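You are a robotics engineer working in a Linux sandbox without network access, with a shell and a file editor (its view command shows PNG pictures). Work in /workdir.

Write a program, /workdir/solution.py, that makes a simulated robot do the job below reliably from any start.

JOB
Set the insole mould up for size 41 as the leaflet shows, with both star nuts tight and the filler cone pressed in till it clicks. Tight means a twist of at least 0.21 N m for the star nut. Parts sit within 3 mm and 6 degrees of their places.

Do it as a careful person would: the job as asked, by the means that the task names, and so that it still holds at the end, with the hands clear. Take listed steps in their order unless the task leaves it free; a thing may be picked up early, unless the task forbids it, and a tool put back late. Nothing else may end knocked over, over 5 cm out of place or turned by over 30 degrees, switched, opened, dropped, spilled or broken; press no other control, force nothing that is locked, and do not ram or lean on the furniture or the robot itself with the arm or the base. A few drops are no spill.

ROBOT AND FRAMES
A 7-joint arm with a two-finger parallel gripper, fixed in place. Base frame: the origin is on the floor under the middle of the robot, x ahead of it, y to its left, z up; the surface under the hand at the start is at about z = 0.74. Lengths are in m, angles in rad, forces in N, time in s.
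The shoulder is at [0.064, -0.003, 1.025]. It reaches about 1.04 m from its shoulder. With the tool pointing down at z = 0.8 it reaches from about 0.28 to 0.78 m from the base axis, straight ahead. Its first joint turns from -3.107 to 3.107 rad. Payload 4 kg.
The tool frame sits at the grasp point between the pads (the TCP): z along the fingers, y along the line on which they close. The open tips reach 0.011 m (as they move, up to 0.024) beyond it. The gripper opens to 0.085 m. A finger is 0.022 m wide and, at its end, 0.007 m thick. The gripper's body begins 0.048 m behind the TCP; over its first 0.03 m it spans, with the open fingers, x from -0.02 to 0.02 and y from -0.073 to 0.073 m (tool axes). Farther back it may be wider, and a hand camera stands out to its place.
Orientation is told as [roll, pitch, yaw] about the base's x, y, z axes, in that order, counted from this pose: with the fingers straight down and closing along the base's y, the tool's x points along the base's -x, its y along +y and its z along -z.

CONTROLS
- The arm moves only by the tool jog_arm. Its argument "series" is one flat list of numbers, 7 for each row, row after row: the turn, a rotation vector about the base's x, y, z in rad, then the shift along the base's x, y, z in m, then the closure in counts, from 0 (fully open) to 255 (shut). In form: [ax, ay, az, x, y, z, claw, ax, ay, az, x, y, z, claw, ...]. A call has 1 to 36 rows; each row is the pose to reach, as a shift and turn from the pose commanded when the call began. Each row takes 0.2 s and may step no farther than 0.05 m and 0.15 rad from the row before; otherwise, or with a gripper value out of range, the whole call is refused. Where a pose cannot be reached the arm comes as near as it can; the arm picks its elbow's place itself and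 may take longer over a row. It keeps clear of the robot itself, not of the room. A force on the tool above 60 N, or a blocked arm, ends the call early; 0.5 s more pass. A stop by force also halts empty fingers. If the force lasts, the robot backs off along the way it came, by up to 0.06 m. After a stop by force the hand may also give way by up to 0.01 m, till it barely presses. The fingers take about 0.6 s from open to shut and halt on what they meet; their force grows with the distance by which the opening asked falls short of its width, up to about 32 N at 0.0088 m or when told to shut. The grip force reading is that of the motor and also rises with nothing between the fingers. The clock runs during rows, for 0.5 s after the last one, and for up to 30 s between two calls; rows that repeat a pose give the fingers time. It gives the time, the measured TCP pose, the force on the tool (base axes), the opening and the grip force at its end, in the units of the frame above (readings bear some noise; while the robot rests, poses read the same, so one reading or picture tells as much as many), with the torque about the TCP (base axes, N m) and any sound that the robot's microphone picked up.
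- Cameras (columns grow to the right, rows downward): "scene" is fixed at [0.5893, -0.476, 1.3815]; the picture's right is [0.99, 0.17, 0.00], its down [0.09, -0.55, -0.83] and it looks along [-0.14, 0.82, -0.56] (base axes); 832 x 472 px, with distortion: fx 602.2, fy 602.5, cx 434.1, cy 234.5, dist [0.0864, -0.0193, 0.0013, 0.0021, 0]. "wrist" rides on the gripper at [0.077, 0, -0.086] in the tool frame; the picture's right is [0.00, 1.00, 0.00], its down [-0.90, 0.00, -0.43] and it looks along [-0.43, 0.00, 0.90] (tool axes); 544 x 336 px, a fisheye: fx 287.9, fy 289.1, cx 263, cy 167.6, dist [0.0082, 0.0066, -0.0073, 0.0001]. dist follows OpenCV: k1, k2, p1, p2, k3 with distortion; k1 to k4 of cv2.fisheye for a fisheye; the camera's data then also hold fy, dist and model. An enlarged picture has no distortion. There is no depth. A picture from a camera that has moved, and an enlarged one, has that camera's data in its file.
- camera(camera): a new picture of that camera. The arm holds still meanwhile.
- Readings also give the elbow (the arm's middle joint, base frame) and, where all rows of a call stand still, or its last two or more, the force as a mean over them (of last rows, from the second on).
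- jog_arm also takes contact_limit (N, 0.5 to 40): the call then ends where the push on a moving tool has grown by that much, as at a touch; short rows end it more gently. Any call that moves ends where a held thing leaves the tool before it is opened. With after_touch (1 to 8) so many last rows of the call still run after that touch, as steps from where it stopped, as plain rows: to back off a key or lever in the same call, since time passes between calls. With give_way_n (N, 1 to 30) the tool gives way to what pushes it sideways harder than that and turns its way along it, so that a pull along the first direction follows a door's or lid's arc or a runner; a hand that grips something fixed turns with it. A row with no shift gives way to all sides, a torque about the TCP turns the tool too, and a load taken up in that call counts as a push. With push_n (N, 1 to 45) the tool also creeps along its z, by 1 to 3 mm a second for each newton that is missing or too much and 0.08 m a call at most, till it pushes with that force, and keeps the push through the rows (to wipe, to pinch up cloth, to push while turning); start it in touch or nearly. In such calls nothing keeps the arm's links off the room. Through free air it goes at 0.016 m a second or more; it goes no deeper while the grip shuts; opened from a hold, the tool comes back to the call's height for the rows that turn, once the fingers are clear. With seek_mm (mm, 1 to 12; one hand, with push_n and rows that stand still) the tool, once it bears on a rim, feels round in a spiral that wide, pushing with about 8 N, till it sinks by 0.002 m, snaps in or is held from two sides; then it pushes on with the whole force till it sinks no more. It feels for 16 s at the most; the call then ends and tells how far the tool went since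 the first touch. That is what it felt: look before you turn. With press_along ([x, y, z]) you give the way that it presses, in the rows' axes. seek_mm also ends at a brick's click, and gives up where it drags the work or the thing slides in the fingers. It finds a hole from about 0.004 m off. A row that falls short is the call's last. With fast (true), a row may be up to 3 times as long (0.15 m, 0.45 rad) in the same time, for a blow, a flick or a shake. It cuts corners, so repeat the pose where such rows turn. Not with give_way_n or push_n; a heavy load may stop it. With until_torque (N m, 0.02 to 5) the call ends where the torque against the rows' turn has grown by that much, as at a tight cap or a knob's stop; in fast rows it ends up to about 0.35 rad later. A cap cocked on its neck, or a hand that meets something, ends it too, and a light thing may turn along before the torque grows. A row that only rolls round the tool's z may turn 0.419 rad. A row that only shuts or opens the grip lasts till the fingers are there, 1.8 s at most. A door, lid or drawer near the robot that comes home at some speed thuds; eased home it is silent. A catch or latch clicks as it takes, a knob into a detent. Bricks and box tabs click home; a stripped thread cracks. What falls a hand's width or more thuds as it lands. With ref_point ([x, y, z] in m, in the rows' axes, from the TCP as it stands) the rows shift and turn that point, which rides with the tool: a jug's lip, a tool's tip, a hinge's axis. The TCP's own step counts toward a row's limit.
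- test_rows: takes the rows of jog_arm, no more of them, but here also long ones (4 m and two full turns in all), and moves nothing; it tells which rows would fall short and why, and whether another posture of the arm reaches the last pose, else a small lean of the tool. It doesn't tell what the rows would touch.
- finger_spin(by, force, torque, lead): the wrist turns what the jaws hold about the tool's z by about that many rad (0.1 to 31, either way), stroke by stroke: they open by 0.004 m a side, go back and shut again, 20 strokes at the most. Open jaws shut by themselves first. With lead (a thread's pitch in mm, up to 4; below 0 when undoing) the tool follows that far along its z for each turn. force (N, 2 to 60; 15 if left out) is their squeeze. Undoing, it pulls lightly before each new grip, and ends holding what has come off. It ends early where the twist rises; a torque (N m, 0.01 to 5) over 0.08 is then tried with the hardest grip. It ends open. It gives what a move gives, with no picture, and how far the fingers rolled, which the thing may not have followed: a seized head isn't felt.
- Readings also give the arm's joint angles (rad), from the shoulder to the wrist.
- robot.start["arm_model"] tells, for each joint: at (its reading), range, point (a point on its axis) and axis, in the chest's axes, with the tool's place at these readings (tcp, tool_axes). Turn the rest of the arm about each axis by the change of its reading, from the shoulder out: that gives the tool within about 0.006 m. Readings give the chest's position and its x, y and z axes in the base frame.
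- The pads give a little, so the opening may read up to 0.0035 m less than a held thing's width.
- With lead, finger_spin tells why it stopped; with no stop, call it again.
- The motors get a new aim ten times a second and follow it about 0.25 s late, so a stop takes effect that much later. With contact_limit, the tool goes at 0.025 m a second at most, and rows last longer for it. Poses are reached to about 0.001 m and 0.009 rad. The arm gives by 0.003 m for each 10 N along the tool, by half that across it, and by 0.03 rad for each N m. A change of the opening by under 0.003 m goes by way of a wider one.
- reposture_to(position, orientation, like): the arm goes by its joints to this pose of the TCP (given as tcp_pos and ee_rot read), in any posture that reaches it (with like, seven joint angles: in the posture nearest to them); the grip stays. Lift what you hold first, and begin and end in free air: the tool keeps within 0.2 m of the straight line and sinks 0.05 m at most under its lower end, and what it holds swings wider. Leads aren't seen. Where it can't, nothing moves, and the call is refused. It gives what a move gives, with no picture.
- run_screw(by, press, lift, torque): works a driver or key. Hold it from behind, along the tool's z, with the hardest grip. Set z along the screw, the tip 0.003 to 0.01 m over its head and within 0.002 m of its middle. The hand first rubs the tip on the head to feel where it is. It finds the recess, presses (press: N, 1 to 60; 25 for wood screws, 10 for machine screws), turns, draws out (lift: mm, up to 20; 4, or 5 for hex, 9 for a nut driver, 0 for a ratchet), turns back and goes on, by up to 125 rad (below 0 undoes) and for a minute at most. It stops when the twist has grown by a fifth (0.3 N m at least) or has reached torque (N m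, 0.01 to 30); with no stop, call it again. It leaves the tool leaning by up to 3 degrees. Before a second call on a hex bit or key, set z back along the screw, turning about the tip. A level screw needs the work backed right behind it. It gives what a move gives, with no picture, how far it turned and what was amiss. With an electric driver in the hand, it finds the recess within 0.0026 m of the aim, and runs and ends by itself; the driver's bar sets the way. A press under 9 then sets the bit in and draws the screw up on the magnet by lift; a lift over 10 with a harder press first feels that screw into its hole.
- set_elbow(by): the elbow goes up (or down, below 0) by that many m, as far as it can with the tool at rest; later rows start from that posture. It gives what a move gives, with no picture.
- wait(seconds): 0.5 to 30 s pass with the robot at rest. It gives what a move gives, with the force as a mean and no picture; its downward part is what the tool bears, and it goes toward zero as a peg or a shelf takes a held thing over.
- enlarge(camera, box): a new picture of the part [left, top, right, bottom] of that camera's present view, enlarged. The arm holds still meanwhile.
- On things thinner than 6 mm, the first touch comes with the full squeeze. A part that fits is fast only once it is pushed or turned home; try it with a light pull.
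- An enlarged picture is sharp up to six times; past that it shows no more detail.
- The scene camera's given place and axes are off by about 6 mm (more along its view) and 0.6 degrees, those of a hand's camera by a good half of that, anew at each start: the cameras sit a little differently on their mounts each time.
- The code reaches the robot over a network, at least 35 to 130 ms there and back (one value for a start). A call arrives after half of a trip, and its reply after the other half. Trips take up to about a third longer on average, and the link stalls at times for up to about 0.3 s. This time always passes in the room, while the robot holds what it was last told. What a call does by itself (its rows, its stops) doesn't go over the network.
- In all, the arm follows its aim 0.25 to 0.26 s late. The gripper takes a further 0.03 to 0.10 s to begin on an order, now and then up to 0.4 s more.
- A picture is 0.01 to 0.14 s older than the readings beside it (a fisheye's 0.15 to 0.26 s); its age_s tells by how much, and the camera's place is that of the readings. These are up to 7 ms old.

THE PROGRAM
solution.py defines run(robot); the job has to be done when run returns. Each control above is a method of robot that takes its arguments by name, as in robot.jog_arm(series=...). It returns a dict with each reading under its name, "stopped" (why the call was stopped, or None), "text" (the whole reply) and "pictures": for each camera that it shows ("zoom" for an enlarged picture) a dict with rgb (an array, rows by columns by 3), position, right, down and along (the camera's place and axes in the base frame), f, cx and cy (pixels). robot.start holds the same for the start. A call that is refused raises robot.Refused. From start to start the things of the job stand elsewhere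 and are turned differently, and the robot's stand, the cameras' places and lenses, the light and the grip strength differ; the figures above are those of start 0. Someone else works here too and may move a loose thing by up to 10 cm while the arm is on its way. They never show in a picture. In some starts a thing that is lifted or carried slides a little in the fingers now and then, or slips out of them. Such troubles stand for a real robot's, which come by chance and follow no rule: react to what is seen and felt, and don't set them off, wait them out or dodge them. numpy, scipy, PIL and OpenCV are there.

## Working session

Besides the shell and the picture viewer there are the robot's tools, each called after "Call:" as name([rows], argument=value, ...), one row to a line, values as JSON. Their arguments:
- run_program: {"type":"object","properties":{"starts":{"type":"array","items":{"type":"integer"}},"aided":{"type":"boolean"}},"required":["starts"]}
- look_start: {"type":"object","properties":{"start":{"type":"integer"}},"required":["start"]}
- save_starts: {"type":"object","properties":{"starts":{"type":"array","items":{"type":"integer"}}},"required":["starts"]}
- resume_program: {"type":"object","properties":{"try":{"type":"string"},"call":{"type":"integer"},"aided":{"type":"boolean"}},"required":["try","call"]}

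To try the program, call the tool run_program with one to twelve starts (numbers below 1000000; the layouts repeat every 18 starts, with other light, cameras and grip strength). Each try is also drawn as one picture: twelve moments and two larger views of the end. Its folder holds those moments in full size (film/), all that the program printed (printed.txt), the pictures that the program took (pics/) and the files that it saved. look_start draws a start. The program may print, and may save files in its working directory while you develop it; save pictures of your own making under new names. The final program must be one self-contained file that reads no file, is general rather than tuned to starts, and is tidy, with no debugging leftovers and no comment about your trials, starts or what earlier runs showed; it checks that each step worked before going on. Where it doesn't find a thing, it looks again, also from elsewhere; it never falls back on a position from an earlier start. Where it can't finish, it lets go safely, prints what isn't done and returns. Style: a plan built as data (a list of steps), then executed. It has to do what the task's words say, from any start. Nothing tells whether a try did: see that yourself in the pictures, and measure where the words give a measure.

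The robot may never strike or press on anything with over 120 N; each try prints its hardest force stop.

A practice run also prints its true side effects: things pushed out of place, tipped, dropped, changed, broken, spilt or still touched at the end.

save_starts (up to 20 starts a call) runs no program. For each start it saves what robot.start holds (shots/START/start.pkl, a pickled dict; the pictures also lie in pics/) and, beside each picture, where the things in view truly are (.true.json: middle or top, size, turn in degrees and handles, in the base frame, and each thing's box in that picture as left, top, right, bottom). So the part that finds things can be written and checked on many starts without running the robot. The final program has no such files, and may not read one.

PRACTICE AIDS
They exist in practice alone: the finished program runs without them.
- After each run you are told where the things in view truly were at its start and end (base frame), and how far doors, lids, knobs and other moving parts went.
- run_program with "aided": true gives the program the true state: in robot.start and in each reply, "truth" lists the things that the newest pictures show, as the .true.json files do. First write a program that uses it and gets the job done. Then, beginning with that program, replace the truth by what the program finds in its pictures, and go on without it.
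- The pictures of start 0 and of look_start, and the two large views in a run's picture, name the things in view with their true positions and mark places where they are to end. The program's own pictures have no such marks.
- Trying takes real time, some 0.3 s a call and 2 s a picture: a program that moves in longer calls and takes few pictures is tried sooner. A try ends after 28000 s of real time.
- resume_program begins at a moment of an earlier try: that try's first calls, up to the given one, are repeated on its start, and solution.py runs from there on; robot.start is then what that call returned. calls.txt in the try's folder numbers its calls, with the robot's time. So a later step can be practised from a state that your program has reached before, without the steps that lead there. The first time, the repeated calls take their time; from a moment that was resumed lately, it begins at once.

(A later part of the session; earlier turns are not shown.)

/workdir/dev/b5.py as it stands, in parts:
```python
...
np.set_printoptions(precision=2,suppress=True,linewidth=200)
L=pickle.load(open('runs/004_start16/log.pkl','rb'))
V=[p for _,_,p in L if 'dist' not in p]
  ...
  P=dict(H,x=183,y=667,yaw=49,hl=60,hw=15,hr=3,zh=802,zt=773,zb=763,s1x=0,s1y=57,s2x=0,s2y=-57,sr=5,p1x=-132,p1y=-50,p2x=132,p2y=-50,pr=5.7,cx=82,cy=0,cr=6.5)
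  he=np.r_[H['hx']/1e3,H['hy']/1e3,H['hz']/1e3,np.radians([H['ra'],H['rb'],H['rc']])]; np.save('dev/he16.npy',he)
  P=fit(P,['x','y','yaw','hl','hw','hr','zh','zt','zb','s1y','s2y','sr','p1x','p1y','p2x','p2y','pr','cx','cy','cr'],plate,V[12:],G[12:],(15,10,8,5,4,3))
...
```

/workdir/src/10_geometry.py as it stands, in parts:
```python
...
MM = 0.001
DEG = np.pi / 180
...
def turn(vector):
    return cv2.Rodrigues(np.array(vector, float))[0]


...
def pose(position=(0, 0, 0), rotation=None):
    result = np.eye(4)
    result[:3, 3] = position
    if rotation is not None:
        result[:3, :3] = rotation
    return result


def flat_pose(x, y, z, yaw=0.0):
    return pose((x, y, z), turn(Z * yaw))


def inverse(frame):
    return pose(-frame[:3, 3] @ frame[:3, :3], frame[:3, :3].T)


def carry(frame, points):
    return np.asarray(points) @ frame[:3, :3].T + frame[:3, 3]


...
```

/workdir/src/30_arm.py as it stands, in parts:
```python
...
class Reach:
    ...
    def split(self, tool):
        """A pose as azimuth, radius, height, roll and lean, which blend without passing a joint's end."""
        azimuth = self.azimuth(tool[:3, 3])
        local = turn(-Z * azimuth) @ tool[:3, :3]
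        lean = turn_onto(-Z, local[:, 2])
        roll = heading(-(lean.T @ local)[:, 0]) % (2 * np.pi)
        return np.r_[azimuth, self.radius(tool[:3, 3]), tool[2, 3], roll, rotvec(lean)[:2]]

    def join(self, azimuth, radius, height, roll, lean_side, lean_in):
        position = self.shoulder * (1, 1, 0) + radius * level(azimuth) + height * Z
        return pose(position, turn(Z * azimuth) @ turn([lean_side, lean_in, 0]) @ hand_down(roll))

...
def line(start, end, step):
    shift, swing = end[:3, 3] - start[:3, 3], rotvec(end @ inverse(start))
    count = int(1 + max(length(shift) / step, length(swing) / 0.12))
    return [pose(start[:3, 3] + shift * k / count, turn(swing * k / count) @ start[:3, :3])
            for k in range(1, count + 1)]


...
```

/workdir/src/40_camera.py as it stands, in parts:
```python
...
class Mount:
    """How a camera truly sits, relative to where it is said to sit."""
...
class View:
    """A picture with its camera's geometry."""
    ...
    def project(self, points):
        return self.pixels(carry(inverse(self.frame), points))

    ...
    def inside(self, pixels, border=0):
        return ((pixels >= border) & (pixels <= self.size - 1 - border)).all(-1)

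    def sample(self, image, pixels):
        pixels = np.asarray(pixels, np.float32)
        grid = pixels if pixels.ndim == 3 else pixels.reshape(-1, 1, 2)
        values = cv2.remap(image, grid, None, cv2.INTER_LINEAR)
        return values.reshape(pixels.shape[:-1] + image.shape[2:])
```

View /workdir/dev/v/a.png

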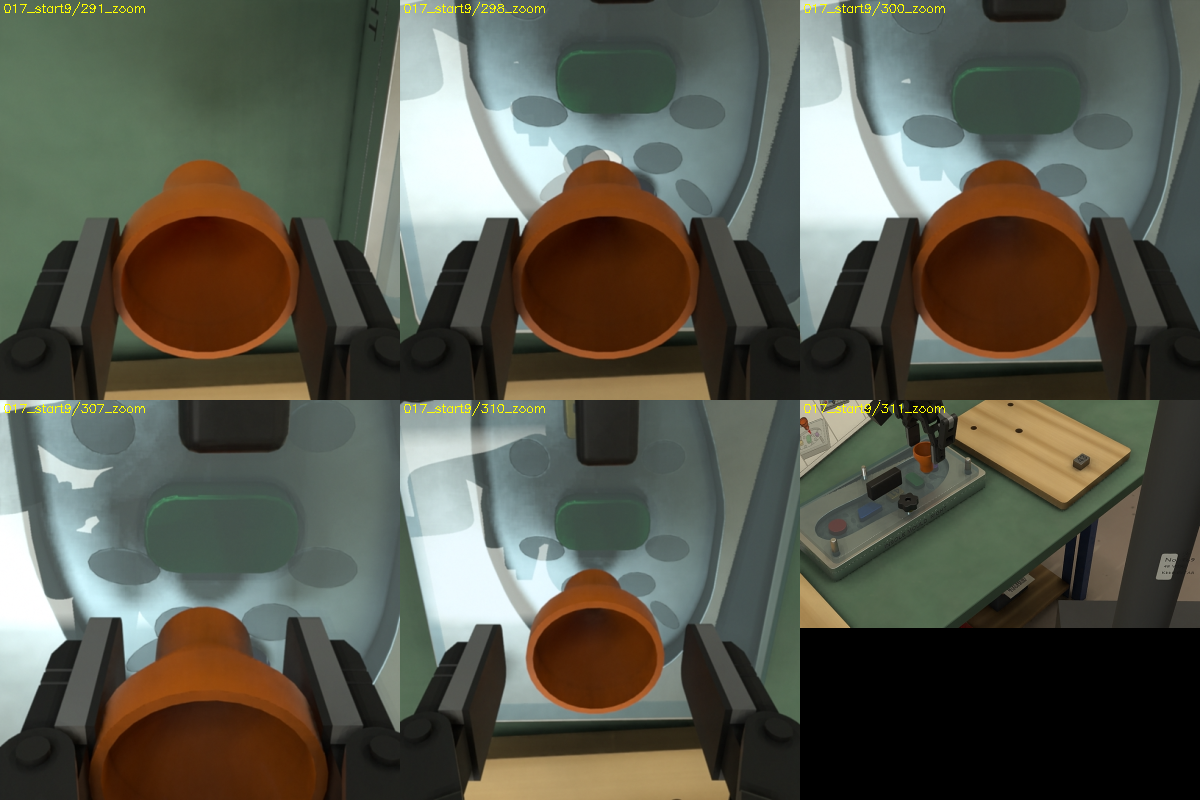

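```bash
cd /workdir; cat > dev/lib.py <<'E'
import glob,pickle,json,sys,time
src=''.join(open(f).read() for f in sorted(glob.glob('/workdir/src/*.py')))
exec(compile(src,'solution_all','exec'))
open('/tmp/solution_all.py','w').write(src)
np.set_printoptions(precision=2,suppress=True,linewidth=200)
LOGS={int(f.split('start')[1].split('/')[0]):f for f in sorted(glob.glob('/workdir/runs/01[23]_start*/log.pkl'))}
def load(n): return pickle.load(open(LOGS[n],'rb'))
def truth(n):
    T={}
    for k in (n,n%18,n%18+18):
        for f in glob.glob(f'/workdir/shots/{k}/pics/*.true.json'):
            for t in json.load(open(f))['things']: T.setdefault((t['name'],tuple(t['centre'][:2])),t)
    return list(T.values())
def tframe(t): return flat_pose(*t['centre'],t['yaw']*DEG)
def ortho(v,frame,z,hx,hy,res):
    gx,gy=np.meshgrid(np.arange(-hx,hx+res/2,res),np.arange(hy,-hy-res/2,-res)); P=carry(frame,np.stack([gx,gy,gx*0],-1)); P[...,2]=z
    return v.sample(v.rgb,v.project(P))
def save(name,im): cv2.imwrite('/workdir/dev/v/'+name,np.ascontiguousarray(im[...,::-1]) if im.ndim==3 else im)
def grid(ims,cols):
    H=max(i.shape[0] for i in ims); W=max(i.shape[1] for i in ims); ims=[cv2.copyMakeBorder(i,0,H-i.shape[0],0,W-i.shape[1],0) for i in ims]; ims+=[ims[0]*0]*(-len(ims)%cols)
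    return np.vstack([np.hstack(ims[k:k+cols]) for k in range(0,len(ims),cols)])
E
cat > dev/v3.py <<'E'
exec(open('/workdir/dev/lib.py').read())
he=np.load('dev/he16.npy'); m=Mount(); m.error=pose(he[:3],turn(he[3:]))
L=pickle.load(open('runs/004_start16/log.pkl','rb')); V=[View(p,m) for _,_,p in L[:16] if 'dist' not in p]
F=flat_pose(.47098,.42418,0,-42*DEG)
im=np.max([ortho(v,F,.768,.16,.08,.0002) for v in V[6:9]],0)
for x in range(-140,141,20): cv2.line(im,(800+x*5,0),(800+x*5,800),(255,0,0),1); cv2.putText(im,str(x),(803+x*5,20),0,.5,(255,255,0),1)
for y in range(-60,61,20): cv2.line(im,(0,400-y*5),(1600,400-y*5),(255,0,0),1); cv2.putText(im,str(y),(3,397-y*5),0,.5,(255,255,0),1)
save('a.png',im)
for n in range(18): print(n,[(t['name'][6:11],t['centre'],t['size'],t['yaw']) for t in truth(n) if t['name'] in('mould leaflet','mould lid board')][:2])
print({t['name'] for n in range(18) for t in truth(n)})
E
python3 dev/v3.py
```

```text
0 [('lid b', [0.194, 0.656, 0.751], [0.24, 0.31, 0.023], -45.0)]
1 [('lid b', [0.147, 0.635, 0.751], [0.24, 0.31, 0.023], -45.0), ('leafl', [0.629, 0.593, 0.873], [0.42, 0.193, 0.265], -34.0)]
2 [('lid b', [0.186, 0.695, 0.751], [0.24, 0.31, 0.023], -45.0)]
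3 []
4 [('lid b', [0.18, 0.661, 0.751], [0.24, 0.31, 0.023], -34.0)]
5 []
6 [('lid b', [0.144, 0.649, 0.751], [0.24, 0.31, 0.023], -47.0)]
7 []
8 [('lid b', [0.228, 0.546, 0.751], [0.24, 0.31, 0.023], -45.0), ('leafl', [0.703, 0.516, 0.873], [0.42, 0.193, 0.265], -42.0)]
9 []
10 [('lid b', [0.215, 0.629, 0.751], [0.24, 0.31, 0.023], -41.0)]
11 [('lid b', [0.21, 0.574, 0.751], [0.24, 0.31, 0.023], -47.0), ('leafl', [0.608, 0.593, 0.873], [0.42, 0.193, 0.265], -49.0)]
12 [('lid b', [0.184, 0.588, 0.751], [0.24, 0.31, 0.023], -55.0)]
13 [('lid b', [0.252, 0.594, 0.751], [0.24, 0.31, 0.023], -51.0)]
14 []
15 [('lid b', [0.207, 0.655, 0.751], [0.24, 0.31, 0.023], -42.0)]
16 []
17 []
{'gold size plug', 'mould parts board', 'mould leaflet', 'ball core', 'grey size plug', 'toe core', 'star nut', 'clear mould plate', 'heel core', 'filler cone', 'guide pin', 'mould lid board', 'insole mould', 'arch core'}
```

View /workdir/dev/v/a.png

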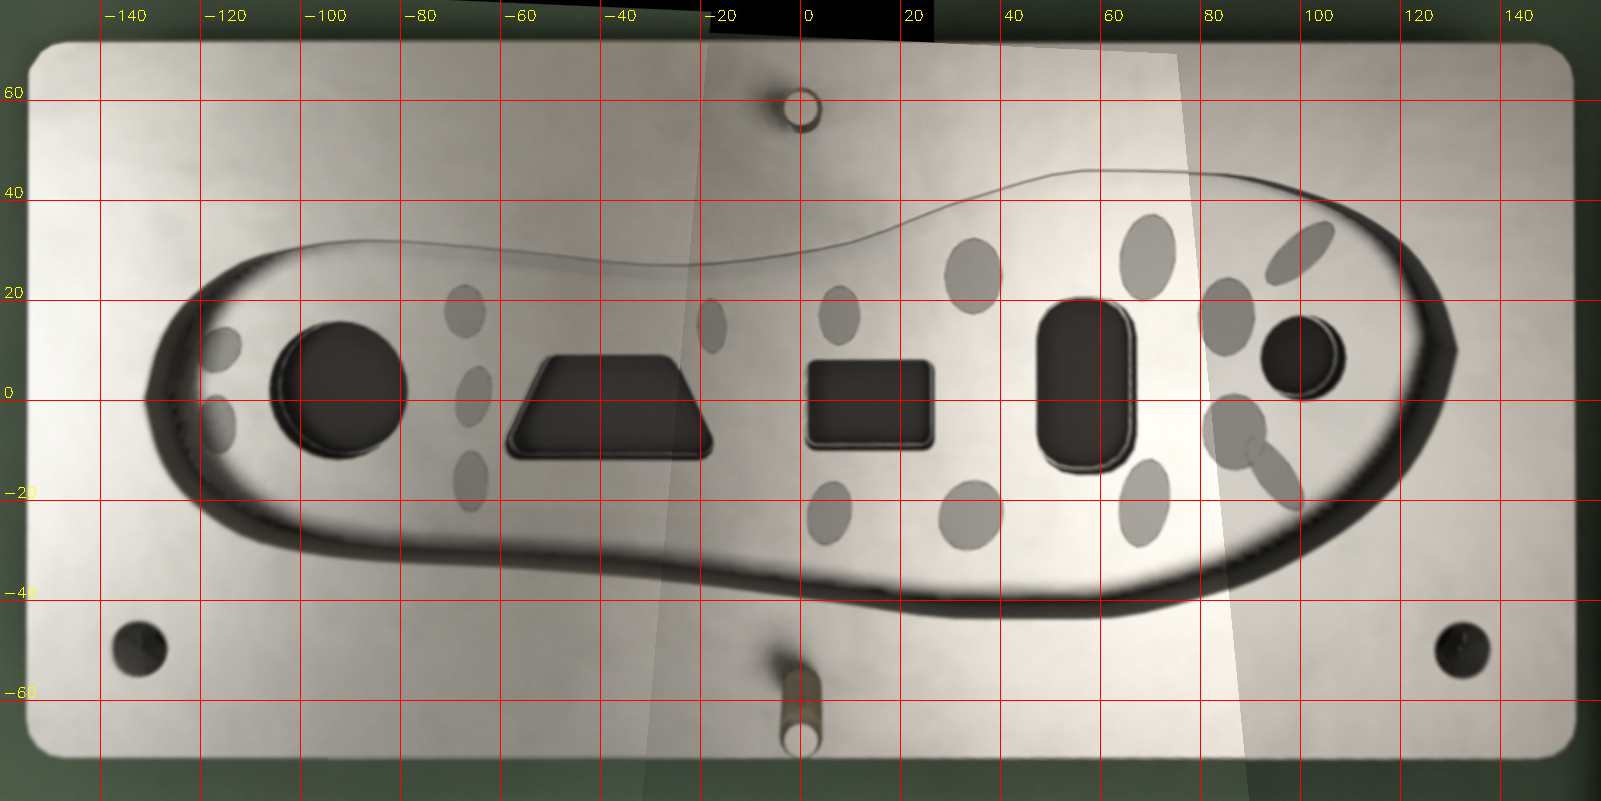

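```bash
cd /workdir; cat > dev/v4.py <<'E'
exec(open('/workdir/dev/lib.py').read())
L=load(26); T={t['name']:t for t in truth(26)}; t=T['mould leaflet']; F=tframe(t); F[2,3]=.74
ims=[]
for v in [View(L['start']['pictures']['scene'],Mount())]+[View(p,Mount()) for _,p in L['survey'][:3]]:
    im=v.rgb.copy()
    for poly,c in (([(-210,-96,0),(210,-96,0),(210,96,0),(-210,96,0)],(255,0,0)),([(-210,-96,0),(210,-96,0),(210,40,265),(-210,40,265)],(0,0,255)),([(-210,-96,0),(210,-96,0),(210,96,265),(-210,96,265)],(255,0,255))):
        P=np.vstack([np.linspace(a,b,12) for a,b in zip(poly,poly[1:]+poly[:1])])*MM
        cv2.polylines(im,[np.int32(v.project(carry(F,P)))],True,c,1)
    ims.append(cv2.resize(im,(800,int(800*im.shape[0]/im.shape[1]))))
for name,k,z in (('mould lid board',3,.763),('mould parts board',0,.758)):
    t=T[name]; v=View(L['survey'][k][1],Mount()); im=ortho(v,tframe(t)@flat_pose(0,0,0,np.pi/2),z,.2,.125,.0005)
    for x in range(-150,151,50): cv2.line(im,(400+x*2,0),(400+x*2,500),(255,0,0),1)
    for y in range(-100,101,50): cv2.line(im,(0,250-y*2),(800,250-y*2),(255,0,0),1)
    ims.append(im)
save('a.png',grid(ims,2))
for n in range(18):
    T=truth(n); B=[t for t in T if t['name']=='mould parts board'][0]; I=inverse(tframe(B))
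    print(n,B['centre'][:2],B['yaw'],[(carry(I,t['centre'])[:2]*1e3).round().tolist() for k in('guide pin','gold size plug','ball core','grey size plug') for t in T if t['name']==k][:5],[(carry(inverse(tframe(b)),t['centre'])[:2]*1e3).round().tolist() for b in T if b['name']=='mould lid board' for t in T if t['name']=='clear mould plate'][:1])
E
python3 dev/v4.py
```

```text
Traceback (most recent call last):
  File "/workdir/dev/v4.py", line 11, in <module>
    t=T[name]; v=View(L['survey'][k][1],Mount()); im=ortho(v,tframe(t)@flat_pose(0,0,0,np.pi/2),z,.2,.125,.0005)
      ~^^^^^^
KeyError: 'mould parts board'
```

View /workdir/dev/v/a.png

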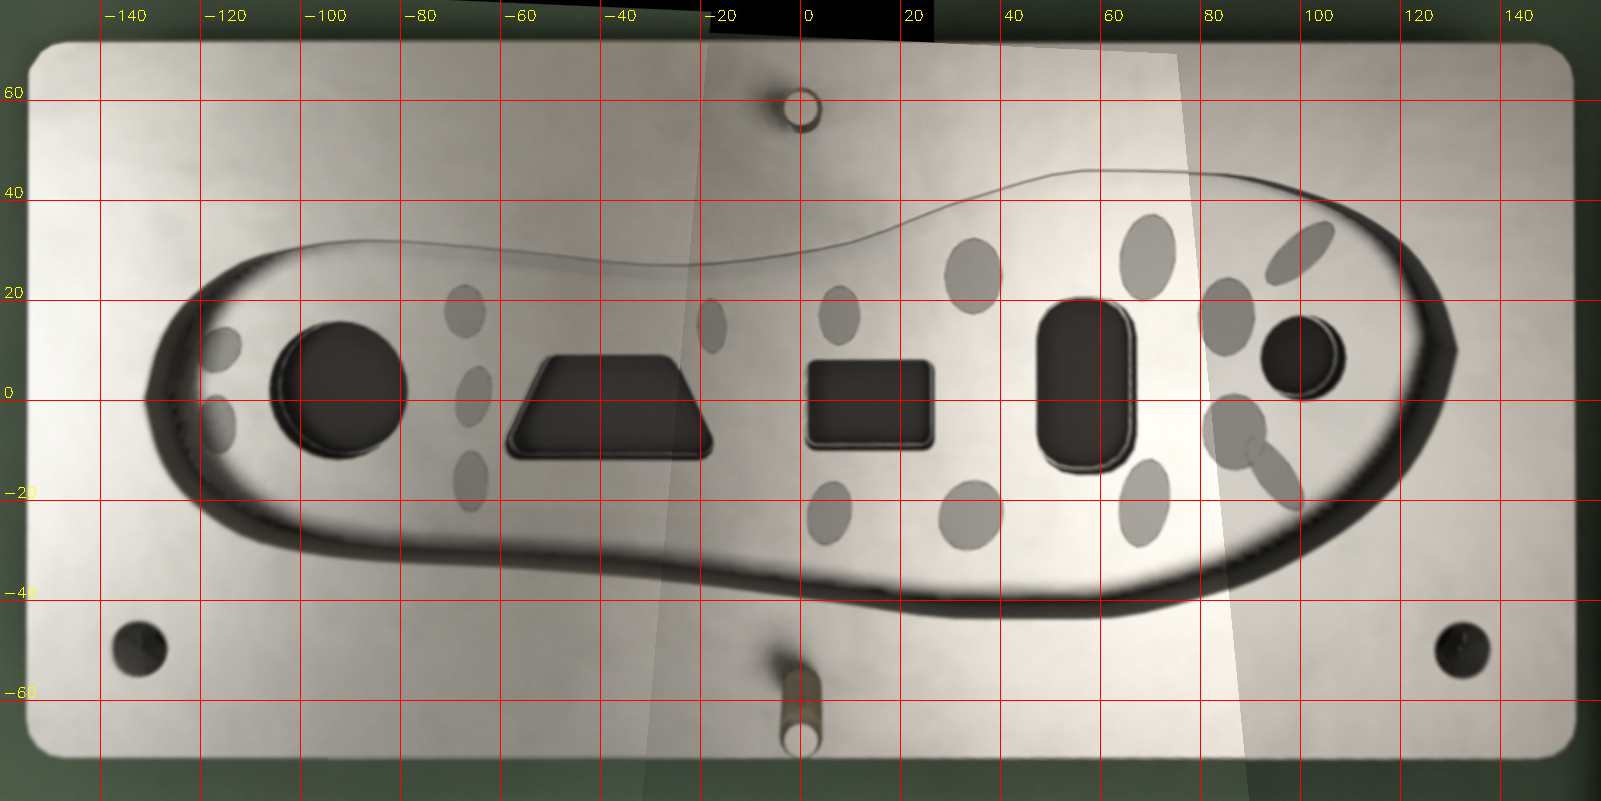

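```bash
cd /workdir; python3 - <<'E'
s=open('dev/v4.py').read()
s=s.replace("    t=T[name]; v=","    if 'parts' in name: L=load(34); T={t['name']:t for t in truth(34)}\n    t=T[name]; v=")
s=s.replace("T=truth(n); B=[t for t in T if t['name']=='mould parts board'][0]; I","T=truth(n); B=([t for t in T if t['name']=='mould parts board']+[0])[0]\n    if not B: continue\n    I")
open('dev/v4.py','w').write(s)
E
python3 dev/v4.py
```

```text
1 [0.559, 0.191] -45.0 [[-50.0, 100.0], [49.0, 100.0], [61.0, -105.0], [-45.0, -35.0], [1.0, -105.0]] [[-131.0, 1.0]]
3 [0.602, 0.309] -47.0 [[-50.0, 100.0], [50.0, 100.0], [60.0, -105.0], [-45.0, -36.0], [-1.0, -105.0]] []
4 [0.639, 0.2] -45.0 [[-50.0, 100.0], [50.0, 100.0], [60.0, -105.0], [-45.0, -35.0], [-1.0, -105.0]] [[-42.0, -1.0]]
5 [0.603, 0.235] -45.0 [[-50.0, 101.0], [49.0, 100.0], [59.0, -105.0], [-45.0, -34.0], [0.0, -105.0]] []
6 [0.568, 0.2] -45.0 [[-50.0, 100.0], [50.0, 100.0], [60.0, -105.0], [-45.0, -35.0], [0.0, -105.0]] [[-42.0, -1.0]]
7 [0.629, 0.194] -46.0 [[-49.0, 100.0], [51.0, 100.0], [-50.0, 100.0], [59.0, -106.0], [-45.0, -35.0]] []
9 [0.515, 0.236] -43.0 [[-50.0, 99.0], [49.0, 99.0], [60.0, -105.0], [-45.0, -35.0], [-0.0, -105.0]] []
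10 [0.622, 0.188] -43.0 [[-50.0, 101.0], [50.0, 100.0], [59.0, -105.0], [-45.0, -34.0], [-1.0, -105.0]] [[-116.0, 27.0]]
11 [0.628, 0.122] -49.0 [[-50.0, 100.0], [50.0, 100.0], [60.0, -105.0], [-45.0, -35.0], [0.0, -105.0]] [[-41.0, -0.0]]
12 [0.622, 0.119] -44.0 [[-51.0, 100.0], [49.0, 100.0], [60.0, -104.0], [-44.0, -35.0], [1.0, -105.0]] [[-42.0, 0.0]]
13 [0.66, 0.167] -43.0 [[-50.0, 100.0], [50.0, 100.0], [61.0, -105.0], [-44.0, -35.0], [1.0, -105.0]] [[-43.0, -0.0]]
14 [0.639, 0.2] -45.0 [[-50.0, 100.0], [50.0, 100.0], [60.0, -105.0], [-45.0, -35.0], [-1.0, -105.0]] []
15 [0.603, 0.235] -45.0 [[-50.0, 101.0], [49.0, 100.0], [59.0, -105.0], [-45.0, -34.0], [0.0, -105.0]] [[-42.0, 0.0]]
16 [0.639, 0.2] -45.0 [[-50.0, 100.0], [50.0, 100.0], [60.0, -105.0], [-45.0, -35.0], [-1.0, -105.0]] []
17 [0.655, 0.163] -48.0 [[-51.0, 99.0], [49.0, 100.0], [60.0, -105.0], [-44.0, -36.0], [1.0, -105.0]] []
```

View /workdir/dev/v/a.png

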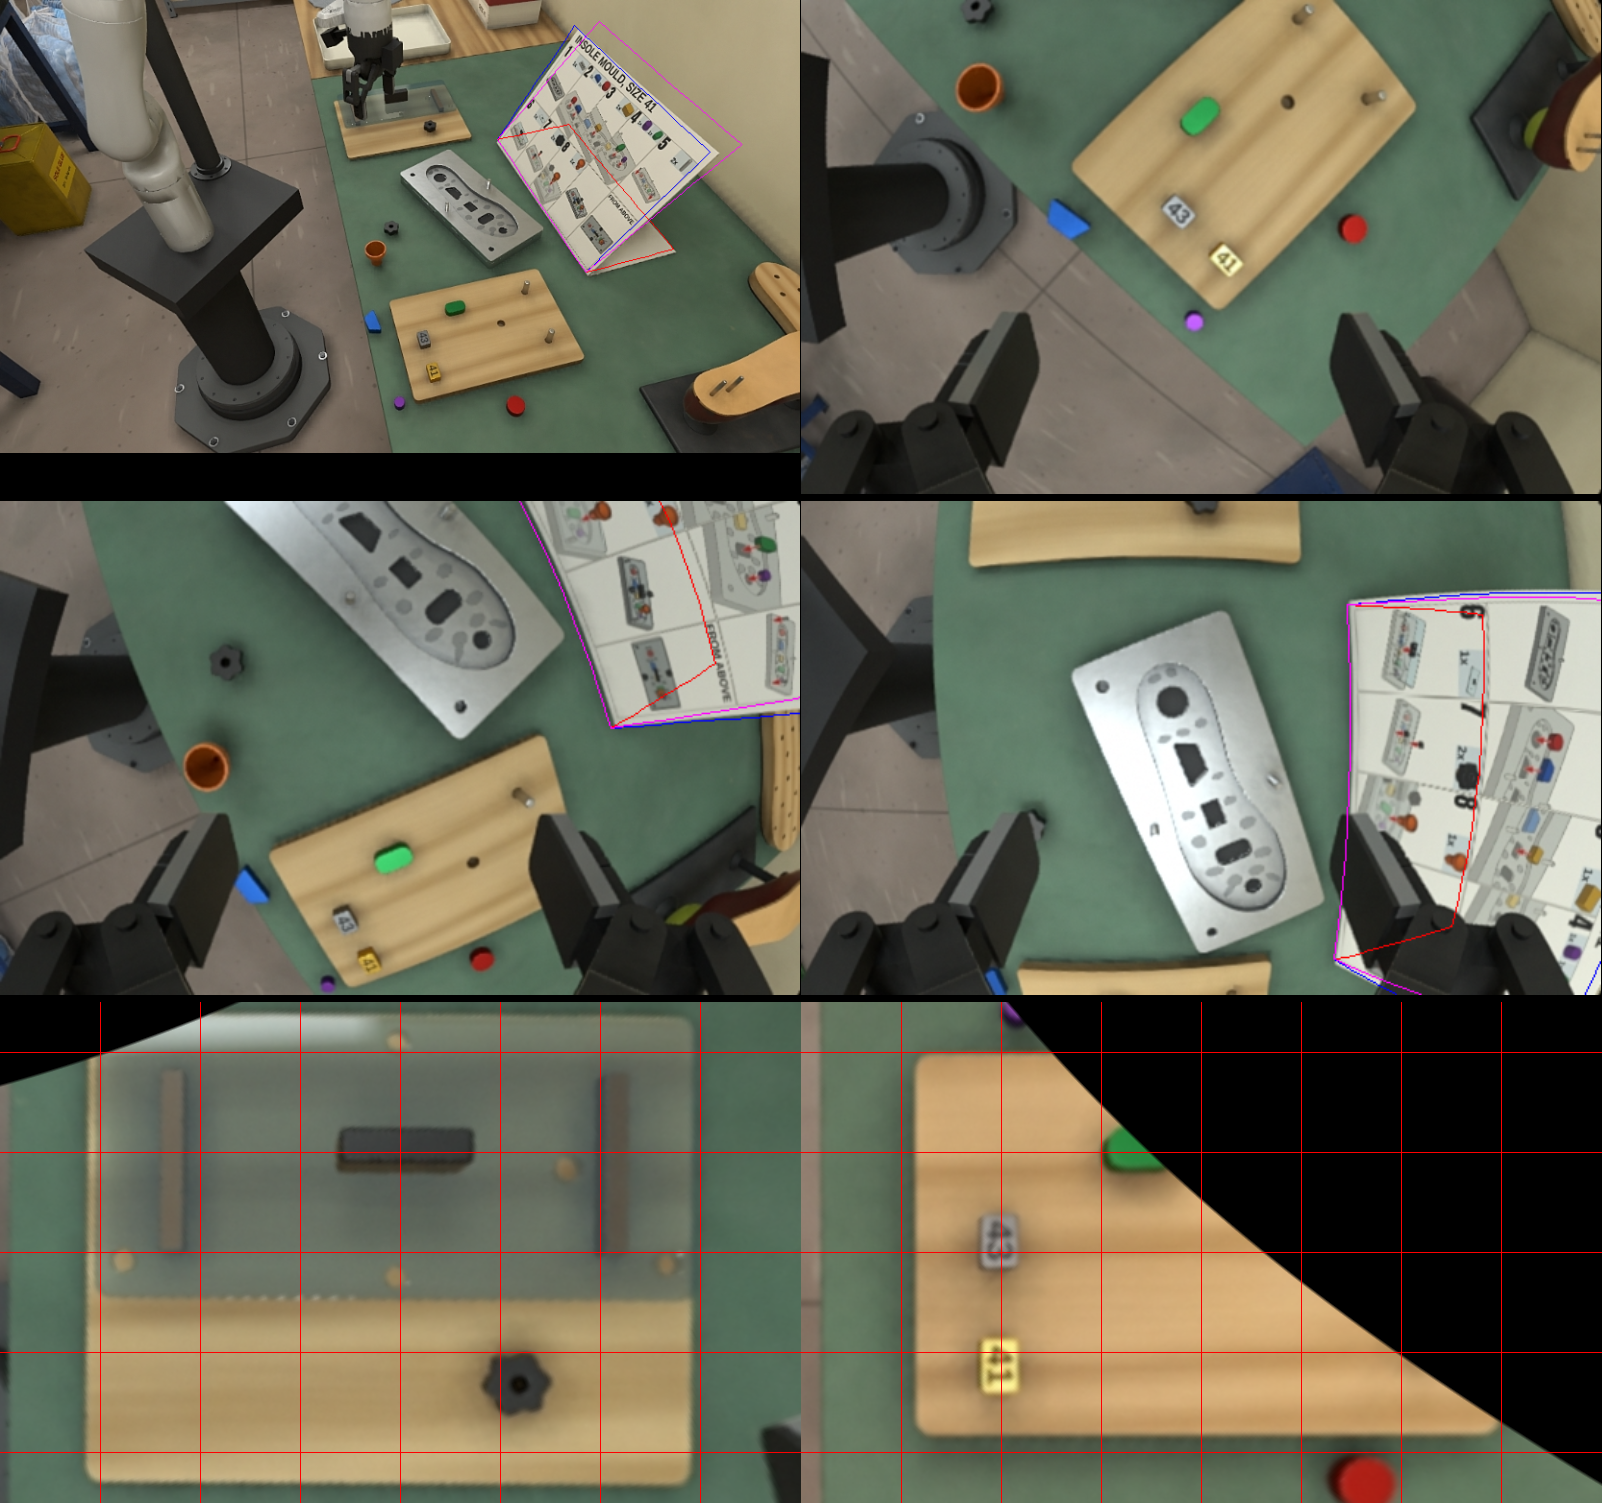

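```bash
cd /workdir; cat > dev/v5.py <<'E'
exec(open('/workdir/dev/lib.py').read())
from collections import defaultdict
S=defaultdict(list)
def feat(rgb):
    l=np.log(rgb.astype(np.float32)+10); return np.stack([l[...,0]-l[...,1],l[...,2]-l[...,1],l.mean(-1)],-1)
for n in LOGS:
    L=load(n); V=[View(p,Mount()) for _,p in L['survey']]; F=[feat(cv2.GaussianBlur(v.rgb,(0,0),.7)) for v in V]
    G=[f[(f[...,0]<-.1)&(f[...,1]<.1)&(f[...,2]>3.9)] for f in F]; b=np.median(np.vstack(G),0)
    print(n,b,[np.median(g,0) for g in G[::2]])
    for t in truth(n):
        pts=[(0,0,0)]
        if t['name']=='star nut': pts=[(8,0,0),(-8,0,0),(0,8,0)]
        if 'plug' in t['name']: pts=[(9.5,5,0),(-9.5,-5,0)]
        if 'cone' in t['name']: pts=[(8,0,0),(-8,0,0),(0,8,0)]
        if 'parts board' in t['name']: pts=[(70,0,0),(-70,50,0),(0,-50,0)]
        if 'lid board' in t['name']: pts=[(90,100,-14),(90,-100,-14)]
        if 'insole' in t['name']: pts=[(-100,55,-25),(100,-55,-25),(-50,-55,-25)]
        if 'leaflet' in t['name']: pts=[(-200,-80,-235),(0,-80,-235),(200,-80,-235)]
        if t['tilt'] not in(0,180): continue
        extra=[('tint',[(60,40,-30),(-60,-40,-30),(-60,40,-30)])] if 'plate' in t['name'] else [('pocket',[(-96,0,-37),(59,1,-37)])] if 'insole' in t['name'] else []
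        for name,pts in [(t['name'],pts)]+extra:
          P=carry(tframe(t),np.array(pts)*MM+Z*t['size'][2]/2)
          for v,f in zip(V,F):
            px=v.project(P); ok=v.inside(px,5)&(px[:,1]<205)
            if ok.any(): S[name]+=list(v.sample(f,px[ok])-b)
for k,a in S.items():
    a=np.array(a); print(f'{k:18s}',len(a),*[np.percentile(a[:,i],[3,15,50,85,97]) for i in range(3)])
E
python3 dev/v5.py
```

```text
19 [-0.14 -0.23  4.8 ] [array([-0.14, -0.24,  4.8 ], dtype=float32), array([-0.14, -0.22,  4.77], dtype=float32), array([-0.14, -0.22,  4.87], dtype=float32)]
24 [-0.2  -0.23  4.61] [array([-0.19, -0.23,  4.72], dtype=float32), array([-0.2 , -0.22,  4.62], dtype=float32), array([-0.2 , -0.23,  4.57], dtype=float32)]
31 [-0.16 -0.25  4.84] [array([-0.16, -0.25,  4.91], dtype=float32), array([-0.16, -0.24,  4.88], dtype=float32), array([-0.17, -0.25,  4.8 ], dtype=float32)]
33 [-0.16 -0.26  4.67] [array([-0.15, -0.27,  4.66], dtype=float32), array([-0.16, -0.26,  4.68], dtype=float32), array([-0.17, -0.26,  4.74], dtype=float32)]
18 [-0.14 -0.25  4.75] [array([-0.13, -0.26,  4.81], dtype=float32), array([-0.14, -0.25,  4.76], dtype=float32), array([-0.15, -0.25,  4.82], dtype=float32)]
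20 [-0.18 -0.2   4.57] [array([-0.18, -0.21,  4.6 ], dtype=float32), array([-0.18, -0.2 ,  4.65], dtype=float32), array([-0.19, -0.2 ,  4.63], dtype=float32)]
21 [-0.12 -0.26  4.87] [array([-0.11, -0.27,  4.87], dtype=float32), array([-0.12, -0.26,  4.88], dtype=float32), array([-0.13, -0.25,  4.93], dtype=float32)]
22 [-0.17 -0.2   4.62] [array([-0.17, -0.21,  4.66], dtype=float32), array([-0.17, -0.2 ,  4.63], dtype=float32), array([-0.18, -0.2 ,  4.66], dtype=float32)]
23 [-0.16 -0.2   4.75] [array([-0.15, -0.21,  4.76], dtype=float32), array([-0.15, -0.2 ,  4.7 ], dtype=float32), array([-0.16, -0.2 ,  4.78], dtype=float32)]
25 [-0.17 -0.17  4.78] [array([-0.16, -0.18,  4.77], dtype=float32), array([-0.17, -0.16,  4.8 ], dtype=float32), array([-0.17, -0.17,  4.91], dtype=float32)]
26 [-0.24 -0.17  4.64] [array([-0.23, -0.17,  4.66], dtype=float32), array([-0.24, -0.16,  4.7 ], dtype=float32), array([-0.25, -0.16,  4.66], dtype=float32)]
27 [-0.21 -0.21  4.74] [array([-0.2 , -0.21,  4.79], dtype=float32), array([-0.21, -0.2 ,  4.64], dtype=float32), array([-0.21, -0.2 ,  4.75], dtype=float32)]
28 [-0.12 -0.22  4.64] [array([-0.12, -0.23,  4.64], dtype=float32), array([-0.12, -0.21,  4.77], dtype=float32), array([-0.13, -0.21,  4.65], dtype=float32)]
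32 [-0.13 -0.19  4.76] [array([-0.13, -0.2 ,  4.85], dtype=float32), array([-0.13, -0.18,  4.8 ], dtype=float32), array([-0.14, -0.19,  4.78], dtype=float32)]
34 [-0.17 -0.2   4.73] [array([-0.17, -0.21,  4.75], dtype=float32), array([-0.17, -0.19,  4.79], dtype=float32), array([-0.18, -0.2 ,  4.74], dtype=float32)]
35 [-0.16 -0.24  4.82] [array([-0.15, -0.24,  4.86], dtype=float32), array([-0.15, -0.23,  4.86], dtype=float32), array([-0.16, -0.23,  4.79], dtype=float32)]
insole mould       59 [0.16 0.19 0.2  0.22 0.23] [0.09 0.11 0.16 0.18 0.21] [0.3  0.34 0.48 0.7  0.91]
pocket             40 [0.19 0.19 0.2  0.21 0.22] [0.15 0.16 0.17 0.18 0.18] [-0.54 -0.51 -0.46 -0.37 -0.28]
heel core          22 [1.25 1.39 1.6  1.65 1.67] [-0.08 -0.06  0.06  0.09  0.1 ] [-0.64 -0.59 -0.31 -0.04  0.04]
arch core          15 [-0.54 -0.54 -0.51 -0.41 -0.31] [0.55 0.69 0.74 0.77 0.79] [-0.38 -0.33 -0.11  0.12  0.3 ]
gold size plug     36 [0.2  0.21 0.27 0.36 0.4 ] [-0.63 -0.5  -0.28 -0.08 -0.01] [0.12 0.19 0.45 0.62 0.72]
ball core          20 [-0.88 -0.86 -0.85 -0.84 -0.74] [-0.49 -0.46 -0.44 -0.41 -0.33] [-0.27 -0.19  0.06  0.15  0.26]
toe core           22 [0.6  0.8  0.9  0.92 0.96] [0.68 0.85 1.12 1.14 1.16] [-0.27 -0.13  0.1   0.34  0.48]
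guide pin          33 [0.24 0.28 0.34 0.36 0.38] [-0.15 -0.13 -0.08  0.03  0.12] [0.17 0.23 0.32 0.38 0.63]
star nut           133 [0.12 0.2  0.21 0.23 0.31] [-0.05  0.09  0.15  0.16  0.17] [-1.12 -0.57 -0.36 -0.22 -0.05]
grey size plug     43 [0.19 0.2  0.21 0.29 0.35] [-0.09  0.04  0.16  0.18  0.18] [-0.17  0.12  0.27  0.46  0.63]
mould parts board  52 [0.34 0.36 0.37 0.4  0.4 ] [-0.19 -0.18 -0.15 -0.13 -0.12] [0.25 0.29 0.41 0.46 0.52]
mould leaflet      6 [0.2  0.21 0.22 0.22 0.23] [0.1  0.1  0.11 0.12 0.12] [0.43 0.47 0.59 0.66 0.71]
mould lid board    23 [0.34 0.35 0.36 0.39 0.39] [-0.19 -0.18 -0.16 -0.14 -0.12] [0.22 0.28 0.39 0.45 0.5 ]
clear mould plate  15 [0.2  0.2  0.22 0.22 0.23] [0.1  0.12 0.14 0.16 0.16] [-0.61 -0.55 -0.47 -0.31 -0.26]
tint               49 [0.05 0.16 0.17 0.18 0.26] [-0.03  0.04  0.05  0.06  0.19] [-0.27  0.01  0.09  0.15  0.25]
filler cone        53 [0.92 0.94 0.98 1.06 1.09] [-1.24 -1.13 -0.99 -0.89 -0.83] [-1.25 -1.15 -0.91 -0.75 -0.68]
```

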